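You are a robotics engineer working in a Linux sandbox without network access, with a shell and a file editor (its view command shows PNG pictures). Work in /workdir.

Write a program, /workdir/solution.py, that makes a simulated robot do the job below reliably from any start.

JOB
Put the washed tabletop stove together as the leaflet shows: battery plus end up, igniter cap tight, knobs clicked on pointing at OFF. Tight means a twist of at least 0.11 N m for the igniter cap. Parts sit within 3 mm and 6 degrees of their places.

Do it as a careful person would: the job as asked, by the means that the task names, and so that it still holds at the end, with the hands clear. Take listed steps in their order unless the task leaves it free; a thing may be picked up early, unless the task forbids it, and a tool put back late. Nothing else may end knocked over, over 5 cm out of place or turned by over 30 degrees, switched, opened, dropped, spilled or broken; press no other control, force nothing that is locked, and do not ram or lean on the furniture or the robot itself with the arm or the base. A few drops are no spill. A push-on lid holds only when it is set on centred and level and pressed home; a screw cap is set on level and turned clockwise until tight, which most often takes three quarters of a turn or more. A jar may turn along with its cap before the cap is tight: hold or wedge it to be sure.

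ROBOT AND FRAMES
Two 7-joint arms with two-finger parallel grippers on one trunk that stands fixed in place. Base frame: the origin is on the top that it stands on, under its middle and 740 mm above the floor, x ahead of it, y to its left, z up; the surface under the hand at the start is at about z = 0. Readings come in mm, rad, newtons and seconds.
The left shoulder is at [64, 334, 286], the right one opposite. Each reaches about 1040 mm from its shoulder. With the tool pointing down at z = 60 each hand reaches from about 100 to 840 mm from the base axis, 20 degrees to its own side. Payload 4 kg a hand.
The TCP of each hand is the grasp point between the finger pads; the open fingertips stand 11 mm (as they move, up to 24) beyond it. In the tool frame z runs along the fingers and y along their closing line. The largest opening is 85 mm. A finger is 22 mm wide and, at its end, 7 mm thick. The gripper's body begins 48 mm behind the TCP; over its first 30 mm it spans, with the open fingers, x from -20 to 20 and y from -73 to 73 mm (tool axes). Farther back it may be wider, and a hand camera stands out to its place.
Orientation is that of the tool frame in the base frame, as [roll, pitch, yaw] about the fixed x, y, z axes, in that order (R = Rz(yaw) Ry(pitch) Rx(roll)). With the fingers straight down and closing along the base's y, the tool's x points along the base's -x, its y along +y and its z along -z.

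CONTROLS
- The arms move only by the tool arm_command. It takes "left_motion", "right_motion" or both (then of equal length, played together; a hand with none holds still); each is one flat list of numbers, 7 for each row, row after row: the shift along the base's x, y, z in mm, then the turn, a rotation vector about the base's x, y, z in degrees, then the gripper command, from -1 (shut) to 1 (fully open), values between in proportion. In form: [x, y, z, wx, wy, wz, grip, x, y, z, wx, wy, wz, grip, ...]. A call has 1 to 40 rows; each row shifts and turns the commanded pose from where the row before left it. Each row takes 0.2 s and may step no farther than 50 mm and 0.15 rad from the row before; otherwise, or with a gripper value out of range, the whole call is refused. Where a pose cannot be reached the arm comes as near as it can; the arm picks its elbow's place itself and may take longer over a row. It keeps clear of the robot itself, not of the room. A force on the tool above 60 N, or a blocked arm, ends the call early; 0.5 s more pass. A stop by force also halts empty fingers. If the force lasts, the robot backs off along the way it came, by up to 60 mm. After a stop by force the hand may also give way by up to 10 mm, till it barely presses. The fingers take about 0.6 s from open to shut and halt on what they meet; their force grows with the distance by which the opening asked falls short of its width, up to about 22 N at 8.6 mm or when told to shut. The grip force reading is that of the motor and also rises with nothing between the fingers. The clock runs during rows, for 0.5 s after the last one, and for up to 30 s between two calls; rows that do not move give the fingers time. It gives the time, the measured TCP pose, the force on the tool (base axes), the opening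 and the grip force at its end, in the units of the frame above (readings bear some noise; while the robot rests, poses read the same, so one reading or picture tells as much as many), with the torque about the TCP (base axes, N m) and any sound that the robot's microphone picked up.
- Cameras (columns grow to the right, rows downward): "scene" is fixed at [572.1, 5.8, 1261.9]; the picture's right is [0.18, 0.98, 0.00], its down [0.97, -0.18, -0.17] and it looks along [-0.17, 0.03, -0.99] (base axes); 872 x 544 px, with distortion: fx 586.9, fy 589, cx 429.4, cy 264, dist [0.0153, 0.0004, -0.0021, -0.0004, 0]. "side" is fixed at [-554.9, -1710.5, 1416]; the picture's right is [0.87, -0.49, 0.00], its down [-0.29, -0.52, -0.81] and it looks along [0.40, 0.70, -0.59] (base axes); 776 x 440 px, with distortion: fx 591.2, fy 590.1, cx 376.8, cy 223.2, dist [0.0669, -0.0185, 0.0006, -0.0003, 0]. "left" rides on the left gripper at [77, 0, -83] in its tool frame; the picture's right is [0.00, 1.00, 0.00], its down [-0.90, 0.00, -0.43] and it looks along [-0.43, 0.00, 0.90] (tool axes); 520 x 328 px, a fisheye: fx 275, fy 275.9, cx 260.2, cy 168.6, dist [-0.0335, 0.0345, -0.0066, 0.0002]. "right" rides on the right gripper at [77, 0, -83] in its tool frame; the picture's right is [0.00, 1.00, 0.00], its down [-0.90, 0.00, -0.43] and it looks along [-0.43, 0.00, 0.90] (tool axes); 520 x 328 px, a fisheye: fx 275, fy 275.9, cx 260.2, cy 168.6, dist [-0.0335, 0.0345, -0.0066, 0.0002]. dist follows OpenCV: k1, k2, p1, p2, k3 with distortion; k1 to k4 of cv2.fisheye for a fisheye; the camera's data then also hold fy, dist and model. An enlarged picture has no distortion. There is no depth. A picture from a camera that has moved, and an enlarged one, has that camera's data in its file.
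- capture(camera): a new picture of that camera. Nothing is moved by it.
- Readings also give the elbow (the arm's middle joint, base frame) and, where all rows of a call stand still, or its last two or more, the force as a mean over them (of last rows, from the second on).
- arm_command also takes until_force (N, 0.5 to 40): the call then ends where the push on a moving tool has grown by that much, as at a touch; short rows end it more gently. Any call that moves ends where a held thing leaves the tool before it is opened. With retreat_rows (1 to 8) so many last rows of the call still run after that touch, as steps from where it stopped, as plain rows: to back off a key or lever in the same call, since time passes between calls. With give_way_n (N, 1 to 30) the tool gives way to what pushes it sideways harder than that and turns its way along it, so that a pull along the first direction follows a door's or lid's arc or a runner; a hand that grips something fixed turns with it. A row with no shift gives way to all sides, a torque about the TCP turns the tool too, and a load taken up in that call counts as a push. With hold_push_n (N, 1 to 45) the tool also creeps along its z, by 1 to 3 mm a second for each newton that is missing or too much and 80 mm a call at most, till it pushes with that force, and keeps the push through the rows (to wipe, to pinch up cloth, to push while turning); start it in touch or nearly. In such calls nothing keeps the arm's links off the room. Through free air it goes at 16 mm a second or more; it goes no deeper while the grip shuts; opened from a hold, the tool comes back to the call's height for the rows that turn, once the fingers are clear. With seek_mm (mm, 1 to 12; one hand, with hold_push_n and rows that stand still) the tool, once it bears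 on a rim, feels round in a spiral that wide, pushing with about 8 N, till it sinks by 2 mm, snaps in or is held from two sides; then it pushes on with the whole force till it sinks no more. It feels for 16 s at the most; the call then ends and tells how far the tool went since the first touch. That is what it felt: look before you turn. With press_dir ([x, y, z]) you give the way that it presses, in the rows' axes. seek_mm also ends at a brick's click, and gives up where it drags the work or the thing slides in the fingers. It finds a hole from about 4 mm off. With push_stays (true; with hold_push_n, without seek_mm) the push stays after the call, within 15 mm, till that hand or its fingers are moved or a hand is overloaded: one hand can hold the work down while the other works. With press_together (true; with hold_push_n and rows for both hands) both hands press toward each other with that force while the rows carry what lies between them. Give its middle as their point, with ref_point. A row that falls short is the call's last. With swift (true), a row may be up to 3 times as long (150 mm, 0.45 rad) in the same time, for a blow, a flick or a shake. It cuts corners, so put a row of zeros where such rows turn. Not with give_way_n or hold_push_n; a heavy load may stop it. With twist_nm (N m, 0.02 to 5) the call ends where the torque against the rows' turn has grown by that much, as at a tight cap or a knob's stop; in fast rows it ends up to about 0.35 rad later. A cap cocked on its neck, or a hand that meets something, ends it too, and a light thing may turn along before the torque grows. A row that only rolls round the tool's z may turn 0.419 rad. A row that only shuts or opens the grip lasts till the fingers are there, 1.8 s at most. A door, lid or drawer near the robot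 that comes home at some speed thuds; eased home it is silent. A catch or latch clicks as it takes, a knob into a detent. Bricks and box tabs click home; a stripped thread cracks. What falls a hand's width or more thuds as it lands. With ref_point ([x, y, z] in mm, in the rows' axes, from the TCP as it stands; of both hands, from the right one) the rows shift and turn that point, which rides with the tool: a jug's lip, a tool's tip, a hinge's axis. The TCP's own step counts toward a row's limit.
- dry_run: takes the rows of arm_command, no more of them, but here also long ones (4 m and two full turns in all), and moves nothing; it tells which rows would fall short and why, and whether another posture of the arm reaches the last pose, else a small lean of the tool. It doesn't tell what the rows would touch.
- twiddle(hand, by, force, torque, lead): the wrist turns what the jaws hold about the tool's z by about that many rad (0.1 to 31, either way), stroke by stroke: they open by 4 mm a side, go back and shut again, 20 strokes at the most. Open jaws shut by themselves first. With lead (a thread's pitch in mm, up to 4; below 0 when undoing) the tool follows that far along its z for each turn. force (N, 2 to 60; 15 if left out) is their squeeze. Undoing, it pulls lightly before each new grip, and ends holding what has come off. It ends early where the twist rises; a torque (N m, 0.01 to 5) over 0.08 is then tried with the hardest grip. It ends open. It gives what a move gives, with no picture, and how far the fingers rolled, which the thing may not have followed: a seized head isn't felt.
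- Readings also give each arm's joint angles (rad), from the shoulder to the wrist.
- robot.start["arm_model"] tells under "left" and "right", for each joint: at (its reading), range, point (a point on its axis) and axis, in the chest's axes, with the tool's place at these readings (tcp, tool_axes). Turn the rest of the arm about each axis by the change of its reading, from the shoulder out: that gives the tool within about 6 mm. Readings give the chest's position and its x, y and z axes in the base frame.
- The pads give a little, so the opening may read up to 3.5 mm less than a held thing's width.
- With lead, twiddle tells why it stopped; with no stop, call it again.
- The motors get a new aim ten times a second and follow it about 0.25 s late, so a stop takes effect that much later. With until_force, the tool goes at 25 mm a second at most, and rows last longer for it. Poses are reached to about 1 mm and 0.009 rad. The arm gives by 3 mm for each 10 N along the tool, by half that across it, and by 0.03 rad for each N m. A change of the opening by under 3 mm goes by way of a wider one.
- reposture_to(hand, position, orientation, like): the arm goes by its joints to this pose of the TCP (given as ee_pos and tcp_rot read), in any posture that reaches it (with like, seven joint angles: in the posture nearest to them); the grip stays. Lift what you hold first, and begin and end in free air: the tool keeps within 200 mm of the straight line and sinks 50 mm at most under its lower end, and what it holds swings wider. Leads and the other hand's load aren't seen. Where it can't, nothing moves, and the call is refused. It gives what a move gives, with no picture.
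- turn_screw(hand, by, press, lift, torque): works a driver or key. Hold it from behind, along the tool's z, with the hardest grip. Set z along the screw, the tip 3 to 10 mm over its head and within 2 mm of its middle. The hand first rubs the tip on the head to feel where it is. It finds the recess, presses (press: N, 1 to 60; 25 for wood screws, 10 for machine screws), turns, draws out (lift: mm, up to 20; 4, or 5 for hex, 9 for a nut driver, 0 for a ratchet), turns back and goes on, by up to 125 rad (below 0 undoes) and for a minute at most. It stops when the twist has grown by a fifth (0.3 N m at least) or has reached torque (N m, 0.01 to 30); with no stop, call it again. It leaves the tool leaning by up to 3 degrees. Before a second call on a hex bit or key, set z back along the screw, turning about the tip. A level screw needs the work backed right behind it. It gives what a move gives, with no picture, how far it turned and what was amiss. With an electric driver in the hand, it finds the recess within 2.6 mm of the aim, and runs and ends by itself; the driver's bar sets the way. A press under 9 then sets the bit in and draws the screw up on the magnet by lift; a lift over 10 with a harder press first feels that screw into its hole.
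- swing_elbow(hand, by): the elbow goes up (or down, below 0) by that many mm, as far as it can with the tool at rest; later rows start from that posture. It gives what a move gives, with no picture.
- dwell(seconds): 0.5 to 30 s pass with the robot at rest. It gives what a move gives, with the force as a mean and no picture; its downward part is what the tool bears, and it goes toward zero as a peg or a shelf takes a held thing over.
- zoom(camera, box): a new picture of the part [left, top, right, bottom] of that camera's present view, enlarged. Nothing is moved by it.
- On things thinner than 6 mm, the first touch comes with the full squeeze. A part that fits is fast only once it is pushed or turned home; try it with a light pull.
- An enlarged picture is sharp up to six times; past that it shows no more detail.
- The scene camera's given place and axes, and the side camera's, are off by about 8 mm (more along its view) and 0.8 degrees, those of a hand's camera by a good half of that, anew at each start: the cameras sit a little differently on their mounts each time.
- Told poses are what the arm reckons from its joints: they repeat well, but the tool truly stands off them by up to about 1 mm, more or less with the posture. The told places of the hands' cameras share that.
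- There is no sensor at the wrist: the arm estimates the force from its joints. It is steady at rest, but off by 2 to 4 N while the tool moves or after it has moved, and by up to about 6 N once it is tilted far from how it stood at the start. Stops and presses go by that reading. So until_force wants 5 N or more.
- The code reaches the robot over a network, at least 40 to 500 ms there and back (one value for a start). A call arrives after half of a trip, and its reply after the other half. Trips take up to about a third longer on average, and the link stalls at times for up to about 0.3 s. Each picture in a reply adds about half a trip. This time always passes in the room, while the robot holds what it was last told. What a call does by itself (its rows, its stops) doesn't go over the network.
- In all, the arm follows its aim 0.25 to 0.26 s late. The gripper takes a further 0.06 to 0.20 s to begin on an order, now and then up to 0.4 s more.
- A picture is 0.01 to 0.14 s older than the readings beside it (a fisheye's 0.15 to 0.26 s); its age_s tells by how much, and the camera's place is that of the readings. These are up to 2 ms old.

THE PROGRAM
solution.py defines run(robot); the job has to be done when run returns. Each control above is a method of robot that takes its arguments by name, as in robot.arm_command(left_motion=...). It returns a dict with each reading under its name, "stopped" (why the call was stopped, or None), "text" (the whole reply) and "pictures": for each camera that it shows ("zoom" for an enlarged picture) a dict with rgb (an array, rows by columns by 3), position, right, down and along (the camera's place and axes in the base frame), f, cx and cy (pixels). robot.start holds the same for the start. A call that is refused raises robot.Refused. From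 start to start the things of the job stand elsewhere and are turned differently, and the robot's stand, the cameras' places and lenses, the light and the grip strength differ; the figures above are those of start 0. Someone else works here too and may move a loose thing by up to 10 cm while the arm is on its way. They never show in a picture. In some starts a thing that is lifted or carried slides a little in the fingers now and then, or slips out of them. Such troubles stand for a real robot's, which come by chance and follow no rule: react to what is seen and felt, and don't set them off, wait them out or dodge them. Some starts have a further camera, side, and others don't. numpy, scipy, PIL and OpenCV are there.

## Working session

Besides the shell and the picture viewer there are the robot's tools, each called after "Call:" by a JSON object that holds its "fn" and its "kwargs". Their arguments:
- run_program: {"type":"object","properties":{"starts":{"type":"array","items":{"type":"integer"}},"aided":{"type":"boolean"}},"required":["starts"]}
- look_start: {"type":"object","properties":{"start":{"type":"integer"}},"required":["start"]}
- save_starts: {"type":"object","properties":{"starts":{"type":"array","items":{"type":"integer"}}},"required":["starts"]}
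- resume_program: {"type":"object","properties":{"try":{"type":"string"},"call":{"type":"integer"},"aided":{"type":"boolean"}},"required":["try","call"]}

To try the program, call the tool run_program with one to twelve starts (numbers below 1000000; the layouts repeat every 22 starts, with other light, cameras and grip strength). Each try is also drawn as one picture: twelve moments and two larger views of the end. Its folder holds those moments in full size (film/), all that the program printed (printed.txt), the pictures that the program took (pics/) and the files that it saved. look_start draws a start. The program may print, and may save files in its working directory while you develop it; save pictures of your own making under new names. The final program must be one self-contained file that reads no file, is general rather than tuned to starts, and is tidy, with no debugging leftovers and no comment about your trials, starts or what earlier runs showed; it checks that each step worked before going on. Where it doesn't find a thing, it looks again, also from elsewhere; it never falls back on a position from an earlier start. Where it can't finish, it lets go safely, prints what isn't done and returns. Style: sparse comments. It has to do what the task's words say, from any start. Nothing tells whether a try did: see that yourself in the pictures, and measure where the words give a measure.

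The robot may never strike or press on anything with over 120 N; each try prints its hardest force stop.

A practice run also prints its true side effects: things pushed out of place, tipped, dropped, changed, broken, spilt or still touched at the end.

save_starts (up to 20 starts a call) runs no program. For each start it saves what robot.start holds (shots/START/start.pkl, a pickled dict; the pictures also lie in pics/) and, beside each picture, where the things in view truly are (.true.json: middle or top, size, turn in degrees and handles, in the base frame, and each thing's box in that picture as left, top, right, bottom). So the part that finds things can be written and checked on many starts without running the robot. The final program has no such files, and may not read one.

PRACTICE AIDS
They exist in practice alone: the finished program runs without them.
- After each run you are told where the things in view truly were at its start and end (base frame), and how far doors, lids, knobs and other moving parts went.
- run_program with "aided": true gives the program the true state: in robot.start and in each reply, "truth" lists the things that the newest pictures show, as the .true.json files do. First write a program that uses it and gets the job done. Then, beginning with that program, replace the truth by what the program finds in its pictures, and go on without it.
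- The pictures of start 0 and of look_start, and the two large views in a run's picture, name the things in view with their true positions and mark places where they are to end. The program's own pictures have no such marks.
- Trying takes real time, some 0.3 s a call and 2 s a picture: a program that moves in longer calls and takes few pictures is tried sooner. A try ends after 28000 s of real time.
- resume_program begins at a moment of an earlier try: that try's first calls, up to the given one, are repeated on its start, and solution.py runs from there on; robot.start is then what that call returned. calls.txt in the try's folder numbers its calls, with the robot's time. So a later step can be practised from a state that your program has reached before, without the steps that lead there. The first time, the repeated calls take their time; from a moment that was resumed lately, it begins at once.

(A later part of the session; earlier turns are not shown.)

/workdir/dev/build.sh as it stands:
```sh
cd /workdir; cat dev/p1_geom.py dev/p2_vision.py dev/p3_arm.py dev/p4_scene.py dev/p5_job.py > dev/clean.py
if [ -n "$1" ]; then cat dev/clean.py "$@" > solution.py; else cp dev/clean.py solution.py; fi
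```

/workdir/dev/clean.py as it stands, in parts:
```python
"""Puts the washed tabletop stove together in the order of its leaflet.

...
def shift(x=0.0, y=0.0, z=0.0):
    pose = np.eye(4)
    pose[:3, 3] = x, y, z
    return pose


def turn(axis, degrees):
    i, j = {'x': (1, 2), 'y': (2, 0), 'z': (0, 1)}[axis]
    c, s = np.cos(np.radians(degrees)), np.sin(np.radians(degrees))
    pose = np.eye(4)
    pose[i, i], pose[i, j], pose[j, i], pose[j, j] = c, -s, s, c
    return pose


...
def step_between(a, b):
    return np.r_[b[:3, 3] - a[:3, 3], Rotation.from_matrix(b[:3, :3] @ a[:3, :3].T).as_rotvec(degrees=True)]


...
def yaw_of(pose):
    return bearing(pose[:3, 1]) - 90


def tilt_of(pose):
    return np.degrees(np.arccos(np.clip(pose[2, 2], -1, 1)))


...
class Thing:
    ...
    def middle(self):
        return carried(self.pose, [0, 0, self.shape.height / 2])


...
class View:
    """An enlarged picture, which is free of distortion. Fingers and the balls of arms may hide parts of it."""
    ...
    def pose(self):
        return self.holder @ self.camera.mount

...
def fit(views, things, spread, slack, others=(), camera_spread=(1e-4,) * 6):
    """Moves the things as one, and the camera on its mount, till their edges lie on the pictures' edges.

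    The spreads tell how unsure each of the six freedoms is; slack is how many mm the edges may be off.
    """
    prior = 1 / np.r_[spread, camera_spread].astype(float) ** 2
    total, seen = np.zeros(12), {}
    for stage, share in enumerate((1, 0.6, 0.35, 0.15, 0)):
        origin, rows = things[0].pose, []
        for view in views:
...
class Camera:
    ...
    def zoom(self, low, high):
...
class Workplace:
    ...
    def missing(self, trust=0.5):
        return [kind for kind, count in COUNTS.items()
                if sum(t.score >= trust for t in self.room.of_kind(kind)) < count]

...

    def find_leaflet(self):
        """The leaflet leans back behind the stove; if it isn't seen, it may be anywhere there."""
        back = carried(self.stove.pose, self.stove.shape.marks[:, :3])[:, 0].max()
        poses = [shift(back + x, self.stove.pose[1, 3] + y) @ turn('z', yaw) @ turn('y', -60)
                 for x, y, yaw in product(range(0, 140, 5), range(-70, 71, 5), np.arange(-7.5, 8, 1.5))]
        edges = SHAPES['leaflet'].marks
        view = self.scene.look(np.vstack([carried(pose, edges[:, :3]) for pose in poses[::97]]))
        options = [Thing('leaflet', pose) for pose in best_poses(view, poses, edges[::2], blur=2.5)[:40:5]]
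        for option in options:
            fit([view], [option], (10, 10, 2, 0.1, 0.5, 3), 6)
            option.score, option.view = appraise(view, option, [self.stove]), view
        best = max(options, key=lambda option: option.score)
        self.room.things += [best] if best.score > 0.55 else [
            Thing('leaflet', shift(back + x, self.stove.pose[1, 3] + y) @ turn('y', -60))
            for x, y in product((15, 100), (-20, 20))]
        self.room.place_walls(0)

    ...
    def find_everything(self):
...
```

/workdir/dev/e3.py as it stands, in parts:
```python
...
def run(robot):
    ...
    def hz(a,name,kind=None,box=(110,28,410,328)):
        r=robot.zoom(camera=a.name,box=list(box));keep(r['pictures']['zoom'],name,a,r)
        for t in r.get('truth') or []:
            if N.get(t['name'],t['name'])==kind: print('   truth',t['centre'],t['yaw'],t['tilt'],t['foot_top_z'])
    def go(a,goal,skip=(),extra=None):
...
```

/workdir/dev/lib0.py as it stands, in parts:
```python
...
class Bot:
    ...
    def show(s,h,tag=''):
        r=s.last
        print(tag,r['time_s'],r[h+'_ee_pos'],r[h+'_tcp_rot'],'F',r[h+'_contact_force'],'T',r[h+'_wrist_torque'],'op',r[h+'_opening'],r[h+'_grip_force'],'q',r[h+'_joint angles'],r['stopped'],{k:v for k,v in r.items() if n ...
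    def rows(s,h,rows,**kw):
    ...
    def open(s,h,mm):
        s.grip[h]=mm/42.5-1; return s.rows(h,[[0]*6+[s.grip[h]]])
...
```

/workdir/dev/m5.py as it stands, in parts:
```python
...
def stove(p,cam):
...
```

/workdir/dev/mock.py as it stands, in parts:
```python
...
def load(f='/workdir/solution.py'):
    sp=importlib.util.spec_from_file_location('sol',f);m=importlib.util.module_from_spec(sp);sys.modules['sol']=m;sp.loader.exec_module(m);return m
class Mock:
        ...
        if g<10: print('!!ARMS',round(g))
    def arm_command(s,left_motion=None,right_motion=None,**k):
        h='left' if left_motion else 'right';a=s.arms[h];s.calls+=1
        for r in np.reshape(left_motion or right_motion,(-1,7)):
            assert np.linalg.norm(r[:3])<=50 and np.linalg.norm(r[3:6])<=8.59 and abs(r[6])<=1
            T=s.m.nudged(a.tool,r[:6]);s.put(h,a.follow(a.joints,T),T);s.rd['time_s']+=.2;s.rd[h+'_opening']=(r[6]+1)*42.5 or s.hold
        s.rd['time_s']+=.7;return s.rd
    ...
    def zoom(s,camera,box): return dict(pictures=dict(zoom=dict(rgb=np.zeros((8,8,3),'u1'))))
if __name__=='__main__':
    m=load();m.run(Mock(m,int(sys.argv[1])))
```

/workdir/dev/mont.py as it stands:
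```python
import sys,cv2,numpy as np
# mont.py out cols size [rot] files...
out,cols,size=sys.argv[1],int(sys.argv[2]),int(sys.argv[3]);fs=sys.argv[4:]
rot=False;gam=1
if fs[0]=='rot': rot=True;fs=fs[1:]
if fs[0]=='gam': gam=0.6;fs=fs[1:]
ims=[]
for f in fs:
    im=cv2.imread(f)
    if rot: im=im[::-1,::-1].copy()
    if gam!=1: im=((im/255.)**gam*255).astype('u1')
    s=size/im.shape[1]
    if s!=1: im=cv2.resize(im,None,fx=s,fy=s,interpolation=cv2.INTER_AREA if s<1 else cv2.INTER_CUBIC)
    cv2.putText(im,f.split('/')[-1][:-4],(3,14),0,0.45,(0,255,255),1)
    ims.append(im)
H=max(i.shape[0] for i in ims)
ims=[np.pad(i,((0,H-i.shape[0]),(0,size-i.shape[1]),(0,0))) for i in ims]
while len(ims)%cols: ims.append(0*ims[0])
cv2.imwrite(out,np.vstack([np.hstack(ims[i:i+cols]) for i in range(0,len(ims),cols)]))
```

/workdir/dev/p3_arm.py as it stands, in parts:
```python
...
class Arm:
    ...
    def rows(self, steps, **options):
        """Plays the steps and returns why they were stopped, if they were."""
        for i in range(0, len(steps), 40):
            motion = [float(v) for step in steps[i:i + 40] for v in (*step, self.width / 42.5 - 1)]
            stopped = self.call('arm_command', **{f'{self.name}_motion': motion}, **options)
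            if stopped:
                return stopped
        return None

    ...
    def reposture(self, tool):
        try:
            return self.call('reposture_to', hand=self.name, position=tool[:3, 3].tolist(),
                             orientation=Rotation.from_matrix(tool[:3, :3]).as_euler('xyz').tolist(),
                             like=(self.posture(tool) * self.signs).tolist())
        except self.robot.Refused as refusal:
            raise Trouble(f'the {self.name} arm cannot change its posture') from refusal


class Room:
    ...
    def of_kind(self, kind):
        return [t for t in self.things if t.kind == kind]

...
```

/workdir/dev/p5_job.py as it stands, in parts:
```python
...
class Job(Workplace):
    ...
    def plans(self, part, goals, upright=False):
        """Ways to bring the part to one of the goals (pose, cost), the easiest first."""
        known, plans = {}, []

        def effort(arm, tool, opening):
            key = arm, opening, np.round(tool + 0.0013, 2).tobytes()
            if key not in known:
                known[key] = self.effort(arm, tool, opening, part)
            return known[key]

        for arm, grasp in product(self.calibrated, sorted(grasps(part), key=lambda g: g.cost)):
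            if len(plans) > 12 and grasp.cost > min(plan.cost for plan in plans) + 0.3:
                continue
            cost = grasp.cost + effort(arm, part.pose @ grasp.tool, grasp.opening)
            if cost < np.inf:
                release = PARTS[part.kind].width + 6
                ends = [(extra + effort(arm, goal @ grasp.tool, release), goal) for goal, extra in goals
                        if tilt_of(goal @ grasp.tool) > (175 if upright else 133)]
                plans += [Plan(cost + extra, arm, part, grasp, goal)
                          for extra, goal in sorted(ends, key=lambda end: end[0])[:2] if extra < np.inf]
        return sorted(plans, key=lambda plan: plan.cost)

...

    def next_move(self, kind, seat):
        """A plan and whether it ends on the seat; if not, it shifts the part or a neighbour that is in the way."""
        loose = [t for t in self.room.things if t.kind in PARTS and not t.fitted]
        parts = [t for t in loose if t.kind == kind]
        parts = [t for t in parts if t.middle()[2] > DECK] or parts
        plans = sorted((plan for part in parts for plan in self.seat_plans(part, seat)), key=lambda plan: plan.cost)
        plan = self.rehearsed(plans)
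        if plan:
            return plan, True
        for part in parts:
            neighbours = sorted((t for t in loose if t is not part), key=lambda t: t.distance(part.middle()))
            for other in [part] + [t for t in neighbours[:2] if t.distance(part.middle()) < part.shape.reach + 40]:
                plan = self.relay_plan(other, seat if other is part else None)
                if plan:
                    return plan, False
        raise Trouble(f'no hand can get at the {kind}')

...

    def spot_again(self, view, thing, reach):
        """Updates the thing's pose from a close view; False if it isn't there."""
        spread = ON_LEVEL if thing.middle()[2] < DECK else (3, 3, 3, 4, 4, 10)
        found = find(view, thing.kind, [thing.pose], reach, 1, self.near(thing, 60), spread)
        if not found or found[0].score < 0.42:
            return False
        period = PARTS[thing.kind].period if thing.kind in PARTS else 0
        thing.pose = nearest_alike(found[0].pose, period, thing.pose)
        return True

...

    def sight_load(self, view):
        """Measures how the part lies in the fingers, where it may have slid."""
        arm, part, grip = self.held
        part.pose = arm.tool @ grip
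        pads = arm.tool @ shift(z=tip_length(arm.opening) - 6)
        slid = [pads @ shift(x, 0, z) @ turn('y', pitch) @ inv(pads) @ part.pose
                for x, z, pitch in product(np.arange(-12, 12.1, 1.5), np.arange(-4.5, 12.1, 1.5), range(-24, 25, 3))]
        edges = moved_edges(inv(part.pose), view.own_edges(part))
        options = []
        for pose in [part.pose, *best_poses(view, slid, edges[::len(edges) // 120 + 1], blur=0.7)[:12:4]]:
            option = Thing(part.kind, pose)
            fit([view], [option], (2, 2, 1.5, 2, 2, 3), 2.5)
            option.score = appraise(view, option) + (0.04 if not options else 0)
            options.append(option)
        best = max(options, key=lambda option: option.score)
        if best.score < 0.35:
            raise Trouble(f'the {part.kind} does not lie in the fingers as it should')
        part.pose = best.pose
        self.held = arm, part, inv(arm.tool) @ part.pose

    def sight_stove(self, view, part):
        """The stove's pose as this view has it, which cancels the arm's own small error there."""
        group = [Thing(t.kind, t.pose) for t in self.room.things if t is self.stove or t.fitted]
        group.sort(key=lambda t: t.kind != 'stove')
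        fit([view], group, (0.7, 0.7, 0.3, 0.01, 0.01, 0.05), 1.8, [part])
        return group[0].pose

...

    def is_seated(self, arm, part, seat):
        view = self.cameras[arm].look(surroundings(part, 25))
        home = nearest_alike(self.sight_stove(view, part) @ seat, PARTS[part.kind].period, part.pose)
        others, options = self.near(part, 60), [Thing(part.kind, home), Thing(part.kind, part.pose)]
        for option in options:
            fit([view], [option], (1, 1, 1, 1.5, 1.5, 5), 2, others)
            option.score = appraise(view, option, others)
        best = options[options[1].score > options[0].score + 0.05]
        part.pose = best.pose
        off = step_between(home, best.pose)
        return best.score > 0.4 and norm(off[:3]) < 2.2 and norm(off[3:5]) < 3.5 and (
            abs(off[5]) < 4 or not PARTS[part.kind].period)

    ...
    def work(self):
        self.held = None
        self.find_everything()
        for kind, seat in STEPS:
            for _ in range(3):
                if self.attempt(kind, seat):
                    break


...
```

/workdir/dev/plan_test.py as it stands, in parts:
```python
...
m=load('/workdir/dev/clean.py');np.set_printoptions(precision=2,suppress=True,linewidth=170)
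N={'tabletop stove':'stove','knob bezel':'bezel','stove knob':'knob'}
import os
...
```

```bash
cd /workdir; cat > dev/harness.py <<'EOF'


# ================================================================ DEV HARNESS
import pickle, time, traceback, base64, re
np.set_printoptions(precision=1, suppress=True, linewidth=200)
NAMES = {'tabletop stove': 'stove', 'knob bezel': 'bezel', 'stove knob': 'knob'}
LOG = []
def log(*a, show=False):
    line = '%3d %5.0f ' % (TAP.n, TAP.t) + ' '.join(str(x) for x in a)
    LOG.append(line)
    if show or getattr(TAP.r, 'offline', False): print(line)
def desc(t): return '%s %s y%.1f t%.1f s%.2f' % (t.kind, t.pose[:3, 3].round(1), yaw_of(t.pose), tilt_of(t.pose), t.score)
class Tap:
    def __init__(s, robot):
        s.r, s.start, s.Refused = robot, robot.start, robot.Refused
        s.tape, s.cases, s.states, s.n, s.npic, s.t, s.truth = [], [], {}, 0, 0, 0, []
    def __getattr__(s, name):
        def f(**k):
            try: rep = getattr(s.r, name)(**k)
            except s.r.Refused as e:
                s.n += 1; s.tape.append((name, k, str(e))); log('REFUSED', name, e, show=True); raise
            s.n += 1
            light = dict(rep)
            light['pictures'] = {c: {a: b for a, b in p.items() if a != 'rgb'} for c, p in (rep.get('pictures') or {}).items()}
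            s.tape.append((name, k, light))
            if name in ('zoom', 'capture'):
                s.npic += 1; s.truth = rep.get('truth') or []
            elif 'time_s' in rep:
                s.t = rep['time_s']
                h = k.get('hand') or ('left' if 'left_motion' in k else 'right')
                extra = [l for l in rep['text'].split('\n') if not re.match(r'(time_s|left_|right_|chest|truth)', l) and l.strip()]
                opts = {a: b for a, b in k.items() if 'motion' not in a and a not in ('hand', 'position', 'orientation', 'like')}
                log('   ', name if name != 'arm_command' else '%dr' % (len(k[h + '_motion']) // 7), h[0].upper(), opts or '', np.array(rep[h + '_ee_pos']),
                    'F', np.array(rep[h + '_contact_force']), 'Tz %.2f' % rep[h + '_wrist_torque'][2], 'op', rep[h + '_opening'],
                    ('STOP ' + rep['stopped'][:60]) if rep['stopped'] else '', ' | '.join(extra)[:400])
            return rep
        return f
    def save(s):
        if getattr(s.r, 'offline', False): return
        start = dict(s.start); start['pictures'] = {c: dict(p, rgb=p['rgb'].shape) for c, p in start.get('pictures', {}).items()}
        pickle.dump(dict(start=start, tape=s.tape, cases=s.cases, states=s.states), open('tape.pkl', 'wb'))
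        open('log.txt', 'w').write('\n'.join(LOG) + '\n')
def true_of(t):
    c = [x for x in TAP.truth if NAMES.get(x['name'], x['name']) == t.kind and 'centre' in x]
    if not c: return ''
    x = min(c, key=lambda x: norm(np.array(x['centre']) - t.middle()))
    d = t.middle() - x['centre']
    return ' TRUE d%s y%s t%s z%s' % (d.round(1), x.get('yaw'), x.get('tilt'), x.get('foot_top_z')) if norm(d) < 45 else ''
_view_init = View.__init__
def _vi(s, camera, picture, holder, fingers=(), balls=()):
    _view_init(s, camera, picture, holder, fingers, balls); s.index = TAP.npic - 1
    s.opening = camera.arm.opening if camera.arm else None
View.__init__ = _vi
def dump_things(job): return [(t.kind, t.pose.copy(), t.score, t.fitted) for t in job.room.things]
def state_of(job):
    return dict(things=dump_things(job), mounts={c.name: (c.mount, c.table_tone, c.f, c.centre, c.size) for c in (job.scene, *job.cameras.values())},
                calibrated=[a.name for a in job.calibrated], corner=job.room.corner, area=job.area, widths=[a.width for a in job.arms])
def restore(job, st):
    job.room.things[:] = []
    for k, p, sc, f in st['things']:
        t = Thing(k, p); t.score, t.fitted = sc, f; job.room.things.append(t)
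    for c in (job.scene, *job.cameras.values()): c.mount, c.table_tone, c.f, c.centre, c.size = st['mounts'][c.name]
    job.calibrated = [a for a in job.arms if a.name in st['calibrated']]; job.room.corner = st['corner']; job.area = st['area']
    job.stove = job.room.of_kind('stove')[0]
    for a, w in zip(job.arms, st['widths']): a.width = w
def traced(name, say):
    if not hasattr(Job, name): return
    old = getattr(Job, name)
    def f(job, *a, **k):
        views = [v for v in a if isinstance(v, View)]
        npic = TAP.npic
        case = dict(fn=name, n=TAP.n, state=state_of(job), readings={x: y for x, y in job.readings.items() if x not in ('pictures', 'text', 'truth')},
                    things=[job.room.things.index(t) for t in a if isinstance(t, Thing) and t in job.room.things],
                    args=[x for x in a if isinstance(x, (int, float, np.ndarray))],
                    held=getattr(job, 'held', None) and (job.held[0].name, job.room.things.index(job.held[1]), job.held[2]))
        res = 'RAISED'
        try:
            res = old(job, *a, **k); return res
        finally:
            if views or (name in ('is_seated',) and TAP.npic > npic):
                case.update(pic=views[0].index if views else npic, truth=TAP.truth); TAP.cases.append(case)
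            try: log(name, say(job, res, *a), ('#%d' % views[0].index) if views else '')
            except Exception as e: log(name, 'log failed', repr(e))
    setattr(Job, name, f)
def cal(job, arm): return step_between(shift(77, 0, -83) @ turn('y', -25.45) @ turn('z', 90), job.cameras[arm].mount).round(2).tolist()
traced('take_in', lambda j, r, v, *a: '%s missing %s' % (v.camera.name, j.missing(0.7)))
traced('find_leaflet', lambda j, r: [desc(t) for t in j.room.of_kind('leaflet')])
traced('calibrate', lambda j, r, arm: '%s ok=%s %s %s%s' % (arm.name, arm in j.calibrated, cal(j, arm), desc(j.stove), true_of(j.stove)))
traced('find_everything', lambda j, r: 'corner %s missing %s\n      ' % (j.room.corner, j.missing()) + '\n      '.join(desc(t) for t in j.room.things))
traced('next_move', lambda j, r, *a: '== %s %s cost %.2f lean %.0f open %d final %s goal %s' % (r[0].arm.name, desc(r[0].part), r[0].cost, 180 - tilt_of(r[0].part.pose @ r[0].grasp.tool), r[0].grasp.opening, r[1], r[0].goal[:3, 3]))
traced('spot_again', lambda j, r, v, t, *a: '%s %s%s' % (r, desc(t), true_of(t)))
traced('sight_load', lambda j, r, v, *a: '%s %s%s' % (r, desc(j.held[1]), true_of(j.held[1])))
traced('sight_stove', lambda j, r, v, *a: step_between(j.stove.pose, r).round(2).tolist())
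traced('lower', lambda j, r, *a: r)
traced('is_seated', lambda j, r, arm, t, seat, *a: '%s %s off %s%s #%d' % (r, desc(t), step_between(j.stove.pose @ seat, t.pose), true_of(t), TAP.npic - 1))
_attempt = Job.attempt
def _att(job, *a):
    TAP.states[TAP.n] = state_of(job); log('STATE', a[0])
    try: return _attempt(job, *a)
    except Trouble as e:
        log('TROUBLE', e, show=True); raise
    finally: TAP.save()
Job.attempt = _att
_run = run
RESUME = None
def experiment(job): job.work()
def run(robot):
    global TAP
    TAP = Tap(robot); t0 = time.process_time()
    try:
        if RESUME:
            st = pickle.loads(base64.b64decode(RESUME))
            TAP.start = dict(TAP.dwell(seconds=0.5))
            TAP.start['pictures'] = {c: dict(f=1, cx=1, cy=1, rgb=np.zeros((2, 2, 3)), right=[1, 0, 0], down=[0, 1, 0], along=[0, 0, 1], position=[0, 0, 0]) for c in ('scene', 'left', 'right')}
            Job.find_everything = lambda job: restore(job, st)
        experiment(Job(TAP))
    except Exception:
        log(traceback.format_exc()[-900:], show=True)
    log('END cpu %.0f pics %d' % (time.process_time() - t0, TAP.npic), show=True)
    TAP.save()
EOF
cat > dev/x.py <<'EOF'
def experiment(job):
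    job.held=None
    job.find_everything(); TAP.states[TAP.n]=state_of(job)
    log(job.missing(),show=True)
EOF
bash dev/build.sh dev/harness.py dev/x.py; python3 -c "import solution"
```

```text
(no output)
```

Call:
{"fn": "run_program", "kwargs": {"starts": [0,4,13], "aided": true}}

```text
start 0: the program ran to its end; ended at 157 s after 72 calls; force stops 0; side effects: none; picture: runs/009_start0/film.png
truly, at the start (base frame, mm): tabletop stove middle [329.0, 124.0, 46.0], turned -89.0 degrees; drip pan middle [242.0, 618.0, 8.0], turned 3.0 degrees; burner head middle [122.0, -79.0, 13.0], turned -179.0 degrees; flame ring middle [454.0, -165.0, 7.0], turned 64.0 degrees; burner cap middle [330.0, -150.0, 6.0], turned -83.0 degrees; pan support middle [194.0, 444.0, 30.0], turned -81.0 degrees; knob bezel middle [117.0, -451.0, 5.0], turned -170.0 degrees; drip pan middle [443.0, 646.0, 8.0], turned -113.0 degrees; burner head middle [192.0, -236.0, 13.0], turned 89.0 degrees; flame ring middle [367.0, -248.0, 7.0], turned -84.0 degrees; burner cap middle [470.0, -256.0, 6.0], turned -82.0 degrees; pan support middle [429.0, 459.0, 30.0], turned 84.0 degrees; knob bezel middle [441.0, -443.0, 5.0], turned -64.0 degrees; wok ring middle [621.0, -205.0, 20.0], turned 10.0 degrees; battery middle [438.0, -340.0, 25.0], turned -166.0 degrees; stove knob middle [256.0, -351.0, 14.0], turned 25.0 degrees
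truly, at the end (base frame, mm): tabletop stove middle [329.0, 124.0, 46.0], turned -89.0 degrees; drip pan middle [242.0, 618.0, 8.0], turned 3.0 degrees; burner head middle [122.0, -79.0, 13.0], turned -179.0 degrees; flame ring middle [454.0, -165.0, 7.0], turned 64.0 degrees; burner cap middle [330.0, -150.0, 6.0], turned -83.0 degrees; pan support middle [194.0, 444.0, 30.0], turned -81.0 degrees; knob bezel middle [117.0, -451.0, 5.0], turned -170.0 degrees; drip pan middle [443.0, 646.0, 8.0], turned -113.0 degrees; burner head middle [192.0, -236.0, 13.0], turned 89.0 degrees; flame ring middle [367.0, -248.0, 7.0], turned -84.0 degrees; burner cap middle [470.0, -256.0, 6.0], turned -82.0 degrees; pan support middle [429.0, 459.0, 30.0], turned 84.0 degrees; knob bezel middle [441.0, -443.0, 5.0], turned -64.0 degrees; wok ring middle [621.0, -205.0, 20.0], turned 10.0 degrees; battery middle [438.0, -340.0, 25.0], turned -166.0 degrees; stove knob middle [256.0, -351.0, 14.0], turned 25.0 degrees
[ 59.8 150.4 228.9] F [-1.3 -1.5 -0.6] Tz -0.02 op 85.2  right joints allow a turn about the tool's z of: [1.047, -6.283]
 63   128 take_in right missing ['knob', 'battery'] #45
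 64   134     19r R  [ 354.9 -278.2  169.5] F [ 0.  -2.  -0.7] Tz -0.10 op 85.2  right joints allow a turn about the tool's z of: [4.538, -4.538]
 65   141     36r L  [ 60.3 -19.2 231.5] F [-0.4  0.1  1.5] Tz 0.13 op 85.2  left joints allow a turn about the tool's z of: [1.92, -5.585]
 66   141 take_in left missing ['knob', 'battery'] #46
 67   147     19r R  [ 138.5 -773.5  200. ] F [-2.1 -0.8 -0.3] Tz -0.06 op 85.2  right joints allow a turn about the tool's z of: [4.189, -4.189]
 68   152     20r L  [  58.7 -150.2  229.8] F [-1.3  0.3  2.7] Tz 0.06 op 85.2  left joints allow a turn about the tool's z of: [4.014, -3.491]
 69   153     3r L  [  60.3 -150.4  229.7] F [-1.9  0.7  2.5] Tz 0.02 op 85.2  left joints allow a turn about the tool's z of: [4.014, -3.491]
 70   154     3r L  [  60.2 -150.3  229.8] F [-1.   0.5  2.2] Tz 0.11 op 85.2  left joints allow a turn about the tool's z of: [4.014, -3.491]
 71   156     3r L  [  59.9 -149.6  230.1] F [-0.8  1.2  2.2] Tz 0.01 op 85.2  left joints allow a turn about the tool's z of: [4.014, -3.491]
 72   157     3r L  [  59.8 -149.5  230.1] F [-0.4  1.4  2.5] Tz -0.10 op 85.2  left joints allow a turn about the tool's z of: [4.014, -3.491]
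 72   157 find_everything corner [711.9 735.9] missing ['knob', 'battery']
      stove [328.4 124.2   0. ] y-88.8 t0.0 s9.00
      burner head [121.7 -80.1  -0. ] y-179.3 t0.0 s0.85
      burner head [ 193.2 -236.9   -0. ] y89.6 t0.0 s0.85
      flame ring [ 368.5 -248.2   -0. ] y-0.1 t0.0 s0.95
      flame ring [ 455.5 -164.1   -0. ] y-0.1 t0.0 s0.94
      igniter cap [ 314.8 -333.    -0. ] y-0.1 t0.0 s0.85
      bezel [ 443.3 -442.4   -0. ] y-0.1 t0.0 s0.95
      holder [ 378.7 -332.6   -0. ] y-0.1 t0.0 s1.00
      leaflet [514.6 128.1   0.3] y3.6 t59.7 s0.81
      burner cap [ 470.8 -255.5   -0. ] y-0.1 t0.0 s1.00
      bezel [ 118.8 -451.8   -0. ] y-0.1 t0.0 s0.86
      drip pan [238.9 619.9   0. ] y-0.1 t0.0 s0.91
      drip pan [440.9 648.9   0. ] y-0.1 t0.0 s0.89
      pan support [191.5 445.5  -0. ] y-80.4 t0.0 s0.80
      pan support [427.4 461.1  -0. ] y-96.3 t0.0 s0.79
      wok ring [ 622.  -202.6   -0. ] y-169.8 t0.0 s0.80
      burner cap [ 331.2 -149.5    0. ] y-0.0 t0.0 s0.96
      knob [ 257.5 -350.8    0. ] y24.3 t0.0 s0.91 
 72   157 ['knob', 'battery']
 72   157 END cpu 50 pics 47

start 4: the program ran to its end; ended at 125 s after 61 calls; force stops 0; side effects: none; picture: runs/009_start4/film.png
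truly, at the start (base frame, mm): tabletop stove middle [280.0, -87.0, 46.0], turned 1.0 degrees; drip pan middle [289.0, 333.0, 8.0], turned 165.0 degrees; burner head middle [169.0, -585.0, 13.0], turned -44.0 degrees; flame ring middle [276.0, -481.0, 7.0], turned 25.0 degrees; burner cap middle [265.0, -325.0, 6.0], turned -89.0 degrees; pan support middle [269.0, 169.0, 30.0], turned 91.0 degrees; knob bezel middle [200.0, -489.0, 5.0], turned -94.0 degrees; drip pan middle [474.0, 356.0, 8.0], turned 4.0 degrees; burner head middle [455.0, -343.0, 13.0], turned 29.0 degrees; flame ring middle [183.0, -391.0, 7.0], turned -121.0 degrees; burner cap middle [368.0, -463.0, 6.0], turned 60.0 degrees; pan support middle [587.0, 170.0, 30.0], turned -85.0 degrees; knob bezel middle [10.0, -641.0, 5.0], turned -73.0 degrees; wok ring middle [575.0, -530.0, 20.0], turned 173.0 degrees; battery middle [312.0, -687.0, 7.0], turned -53.0 degrees; stove knob middle [279.0, -591.0, 14.0], turned -25.0 degrees
truly, at the end (base frame, mm): tabletop stove middle [280.0, -87.0, 46.0], turned 1.0 degrees; drip pan middle [289.0, 333.0, 8.0], turned 165.0 degrees; burner head middle [169.0, -585.0, 13.0], turned -44.0 degrees; flame ring middle [276.0, -481.0, 7.0], turned 25.0 degrees; burner cap middle [265.0, -325.0, 6.0], turned -89.0 degrees; pan support middle [269.0, 169.0, 30.0], turned 91.0 degrees; knob bezel middle [200.0, -489.0, 5.0], turned -94.0 degrees; drip pan middle [474.0, 356.0, 8.0], turned 4.0 degrees; burner head middle [455.0, -343.0, 13.0], turned 29.0 degrees; flame ring middle [183.0, -391.0, 7.0], turned -121.0 degrees; burner cap middle [368.0, -463.0, 6.0], turned 60.0 degrees; pan support middle [587.0, 170.0, 30.0], turned -85.0 degrees; knob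 bezel middle [10.0, -641.0, 5.0], turned -73.0 degrees; wok ring middle [575.0, -530.0, 20.0], turned 173.0 degrees; battery middle [312.0, -687.0, 7.0], turned -53.0 degrees; stove knob middle [279.0, -591.0, 14.0], turned -25.0 degrees
s z of: [4.014, -2.967]
 41    84 take_in left missing ['battery'] #25
 42    84 take_in scene missing ['battery'] #26
 43    84 take_in scene missing ['battery'] #27
 44    84 take_in scene missing ['battery'] #28
 45    84 take_in scene missing ['battery'] #29
 46    84 take_in scene missing ['battery'] #30
 47    84 take_in scene missing ['battery'] #31
 48    84 take_in scene missing ['battery'] #32
 49    84 take_in scene missing ['battery'] #33
 50    84 take_in scene missing ['battery'] #34
 51    84 take_in scene missing ['battery'] #35
 52    84 take_in scene missing ['battery'] #36
 53    84 take_in scene missing ['battery'] #37
 54    84 take_in scene missing ['battery'] #38
 55    84 take_in scene missing ['battery'] #39
 56    84 take_in scene missing ['battery'] #40
 57   113     23r L  [509.9 330.7 199.8] F [ 0.5 -1.  -0.8] Tz -0.02 op 85.2  left joints allow a turn about the tool's z of: [4.014, -4.189]
 58   122     40r R  [ 96.4 147.7 229.4] F [0.8 0.6 0.5] Tz -0.10 op 85.2  right joints allow a turn about the tool's z of: [5.934, -1.571]
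 59   123     3r R  [ 60.1 149.5 230.7] F [0.5 0.4 0.7] Tz -0.07 op 85.2  right joints allow a turn about the tool's z of: [5.934, -1.571]
 60   123 take_in right missing ['battery'] #41
 61   123 take_in scene missing ['battery'] #42
 61   123 find_everything corner [707.7 443.6] missing []
      stove [279.9 -87.7  -0. ] y1.4 t0.0 s9.00
      drip pan [287.1 333.5   0. ] y-0.6 t0.0 s0.91
      drip pan [472.6 356.6   0. ] y-0.6 t0.0 s0.91
      burner cap [ 265.6 -326.7    0. ] y-0.6 t0.0 s0.95
      pan support [268. 169.   0.] y1.1 t0.0 s0.88
      leaflet [ 530.9 -144.5   -0.2] y-1.0 t60.1 s0.95
      burner head [ 456.  -343.3    0. ] y28.9 t0.0 s0.89
      burner head [ 169.8 -587.6    0. ] y-43.5 t0.0 s0.86
      flame ring [ 277.5 -483.     0. ] y-0.6 t0.0 s0.96
      flame ring [ 183.5 -392.9    0. ] y-0.6 t0.0 s0.81
      burner cap [ 369.6 -464.8   -0. ] y-0.6 t0.0 s0.96
      wok ring [ 577.1 -531.4   -0. ] y-6.7 t0.0 s0.73
      igniter cap [ 442.1 -562.7    0. ] y-0.6 t0.0 s0.96
      knob [ 278.6 -719.1    0. ] y-136.8 t0.0 s0.88
      knob [ 280.4 -593.2    0. ] y-25.4 t0.0 s0.86
      holder [ 353.8 -659.7    0. ] y-0.6 t0.0 s1.00
      bezel [ 200.9 -491.     0. ] y-0.6 t0.0 s0.91
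      bezel [  10.2 -643.8    0. ] y-0.6 t0.0 s0.85
      pan support [585.9 170.6   0. ] y-84.9 t0.0 s0.71
      battery [ 334.4 -674.6    7. ] y-143.0 t90.0 s0.58 
 61   123 []
 61   123 END cpu 44 pics 43

start 13: the program ran to its end; ended at 200 s after 78 calls; force stops 0; side effects: none; picture: runs/009_start13/film.png
truly, at the start (base frame, mm): tabletop stove middle [355.0, 211.0, 46.0], turned -90.0 degrees; drip pan middle [178.0, 743.0, 8.0], turned -18.0 degrees; burner head middle [13.0, -150.0, 13.0], turned 47.0 degrees; flame ring middle [174.0, -64.0, 7.0], turned -18.0 degrees; burner cap middle [332.0, -69.0, 6.0], turned -88.0 degrees; pan support middle [223.0, 566.0, 30.0], turned -98.0 degrees; knob bezel middle [259.0, -67.0, 5.0], turned 107.0 degrees; drip pan middle [504.0, 737.0, 8.0], turned 169.0 degrees; burner head middle [451.0, -361.0, 13.0], turned -163.0 degrees; flame ring middle [88.0, 175.0, 7.0], turned -38.0 degrees; burner cap middle [433.0, -63.0, 6.0], turned -66.0 degrees; pan support middle [475.0, 559.0, 30.0], turned 164.0 degrees; knob bezel middle [580.0, -207.0, 5.0], turned -90.0 degrees; wok ring middle [554.0, -83.0, 20.0], turned 91.0 degrees; battery middle [416.0, -179.0, 25.0], turned 130.0 degrees; stove knob middle [296.0, -159.0, 14.0], turned -152.0 degrees
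truly, at the end (base frame, mm): tabletop stove middle [355.0, 211.0, 46.0], turned -90.0 degrees; drip pan middle [178.0, 743.0, 8.0], turned -18.0 degrees; burner head middle [13.0, -150.0, 13.0], turned 47.0 degrees; flame ring middle [174.0, -64.0, 7.0], turned -18.0 degrees; burner cap middle [332.0, -69.0, 6.0], turned -88.0 degrees; pan support middle [223.0, 566.0, 30.0], turned -98.0 degrees; knob bezel middle [259.0, -67.0, 5.0], turned 107.0 degrees; drip pan middle [504.0, 737.0, 8.0], turned 169.0 degrees; burner head middle [451.0, -361.0, 13.0], turned -163.0 degrees; flame ring middle [88.0, 175.0, 7.0], turned -38.0 degrees; burner cap middle [433.0, -63.0, 6.0], turned -66.0 degrees; pan support middle [475.0, 559.0, 30.0], turned 164.0 degrees; knob bezel middle [580.0, -207.0, 5.0], turned -90.0 degrees; wok ring middle [554.0, -83.0, 20.0], turned 91.0 degrees; battery middle [416.0, -179.0, 25.0], turned 130.0 degrees; stove knob middle [296.0, -159.0, 14.0], turned -152.0 degrees
ssing ['battery'] #44
 65   154     21r L  [ 60.2 680.  228.4] F [-0.1  0.8  0.6] Tz -0.04 op 85.2  left joints allow a turn about the tool's z of: [2.967, -4.363]
 66   154 take_in left missing ['battery'] #45
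 67   154 take_in scene missing ['battery'] #46
 68   160     10r R  [ -30.1 -668.   230.1] F [ 1.3  0.  -1.1] Tz 0.13 op 85.2  right joints allow a turn about the tool's z of: [3.142, -4.363]
 69   160 take_in right missing ['battery'] #47
 70   167     27r R  [ 306.8 -578.   230.6] F [ 0.4 -1.2  0.3] Tz -0.06 op 85.2  right joints allow a turn about the tool's z of: [5.585, -1.92]
 71   167 take_in right missing ['battery'] #48
 72   177     36r R  [ 476.4 -570.3  230.5] F [1.  1.4 1. ] Tz 0.09 op 85.2  right joints allow a turn about the tool's z of: [1.571, -6.283]
 73   177 take_in right missing ['battery'] #49
 74   186     35r R  [ 59.  150.3 230.1] F [ 1.2 -0.5  1.6] Tz 0.10 op 85.2  right joints allow a turn about the tool's z of: [2.967, -4.014]
 75   186 take_in right missing ['battery'] #50
 76   198     40r R  [ 185.8 -793.7  230.7] F [-1.3  0.1  1.1] Tz 0.16 op 85.2  right joints allow a turn about the tool's z of: [4.014, -4.014]
 77   200     1r R  [ 184.6 -793.8  230.6] F [ 0.5 -0.2  1.5] Tz 0.09 op 85.2  right joints allow a turn about the tool's z of: [4.014, -4.014]
 78   200 take_in right missing ['battery'] #51
 78   200 find_everything corner [712.7 830.6] missing ['battery']
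      flame ring [174.4 -64.2   0. ] y-0.8 t0.0 s0.94
      flame ring [ 88.4 174.8   0. ] y-0.8 t0.0 s0.82
      burner cap [332.6 -69.    0. ] y-0.8 t0.0 s1.00
      burner cap [433.5 -63.5   0. ] y-0.8 t0.0 s0.95
      igniter cap [ 486.1 -203.3    0. ] y-0.8 t0.0 s0.96
      bezel [ 580.3 -206.8    0. ] y-0.8 t0.0 s1.00
      bezel [259.4 -67.5   0. ] y-0.8 t0.0 s0.79
      knob [ 296.8 -159.8    0. ] y-150.4 t0.0 s0.86
      holder [ 377.6 -232.9    0. ] y-0.8 t0.0 s0.99
      knob [ 217.4 -279.9    0. ] y21.6 t0.0 s0.82
      drip pan [178.2 743.6   0. ] y-0.8 t0.0 s0.90
      drip pan [505.  738.8   0. ] y-0.8 t0.0 s0.90
      pan support [475.6 560.    0.1] y-15.6 t0.0 s0.86
      pan support [223. 566.   0.] y-187.7 t0.0 s0.81
      burner head [  13.2 -150.2    0. ] y47.1 t0.0 s0.87
      stove [355.3 210.4   0. ] y-89.7 t0.0 s9.00
      leaflet [533.8 220.    0. ] y0.8 t59.4 s0.85
      burner head [ 451.7 -360.9    0. ] y-163.2 t0.0 s0.85
      wok ring [554.4 -84.   -0. ] y-179.5 t0.0 s0.78 
 78   200 ['battery']
 78   200 END cpu 48 pics 52
```

```bash
cd /workdir; sed -i "s/getattr(TAP.r, 'offline', False)/OFFLINE/; s/getattr(s.r, 'offline', False)/OFFLINE/; s/^LOG = \[\]/LOG = []; OFFLINE = False/; s/|chest|truth)/|chest|truth|\\\\w+ joints allow)/" dev/harness.py; grep -n "joints allow" dev/harness.py; ls runs/009_start0/pics/*zoom.png | wc -l; python3 dev/mont.py pics/m.png 4 436 $(ls runs/009_start0/pics/*zoom.png | head -20)
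```

```text
31:                extra = [l for l in rep['text'].split('\n') if not re.match(r'(time_s|left_|right_|chest|truth|\w+ joints allow)', l) and l.strip()]
47
```

View /workdir/pics/m.png

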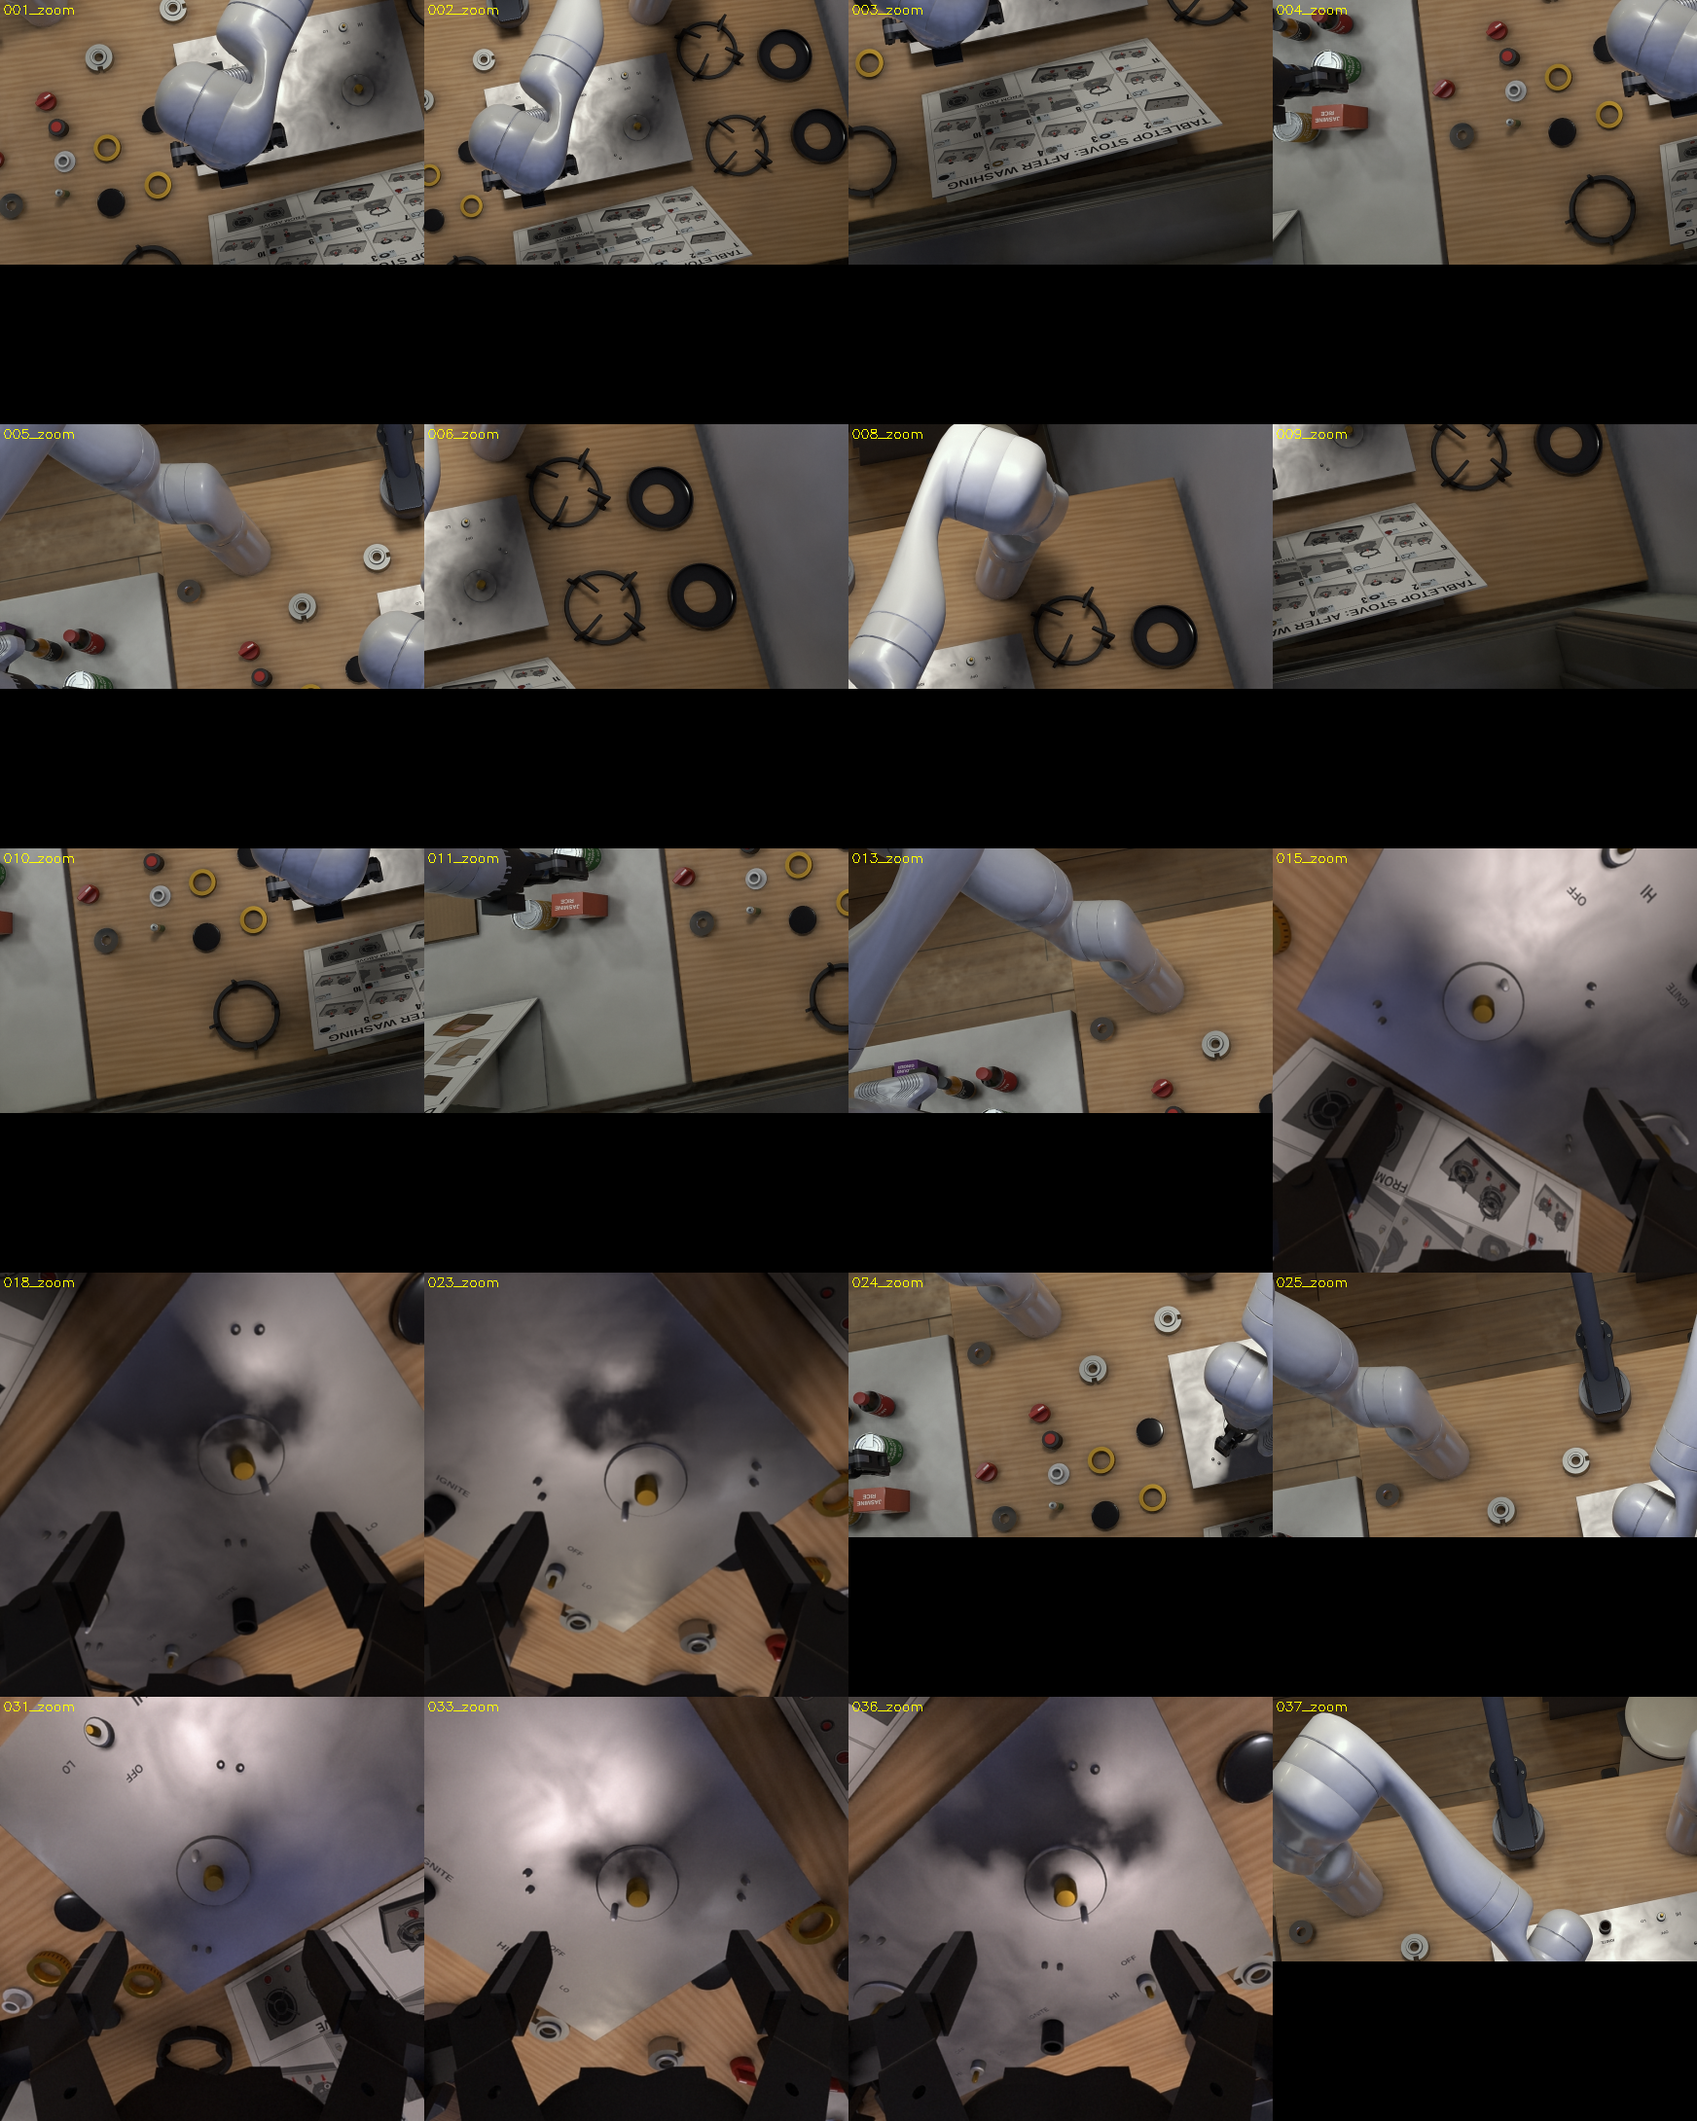

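```bash
cd /workdir; cat > dev/crop.py <<'EOF'
import sys,json,glob,cv2,numpy as np
# crop.py run x y z halfsize_mm [maxn]
def crops(run,p,h,maxn=6,size=280):
    out=[]
    for f in sorted(glob.glob(f'/workdir/runs/{run}/pics/*zoom.json')):
        d=json.load(open(f));q=np.array([d['right'],d['down'],d['along']])@(np.array(p)-d['position'])
        if q[2]<30: continue
        u=q[:2]/q[2]*d['f']+[d['cx'],d['cy']];s=d['f']/q[2];im=cv2.imread(f[:-4]+'png')
        if (u>10).all() and (u<np.array(im.shape[1::-1])-10).all():
            k=size/(2*h*s);M=np.array([[k,0,size/2-k*u[0]],[0,k,size/2-k*u[1]]])
            c=cv2.warpAffine(im,M,(size,size),flags=cv2.INTER_CUBIC);c=((c/255.)**.7*255).astype('u1');cv2.putText(c,run[4:]+' '+f.split('/')[-1][:3],(3,14),0,.45,(0,255,255),1);out.append((s,c))
    return [c for s,c in sorted(out,key=lambda o:-o[0])[:maxn]]
def grid(ims,cols,out='/workdir/pics/m.png'):
    while len(ims)%cols: ims.append(0*ims[0])
    cv2.imwrite(out,np.vstack([np.hstack(ims[i:i+cols]) for i in range(0,len(ims),cols)]))
if __name__=='__main__':
    a=sys.argv;grid(crops(a[1],list(map(float,a[2:5])),float(a[5]),int(a[6]) if len(a)>6 else 8),4)
EOF
python3 - <<'EOF'
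import sys;sys.path.insert(0,'dev')
from crop import *
grid(crops('009_start0',[345,-462,14],45,5)+crops('009_start0',[438,-340,25],45,5)+crops('009_start13',[416,-179,25],45,5),5)
EOF
```

```text
(no output)
```

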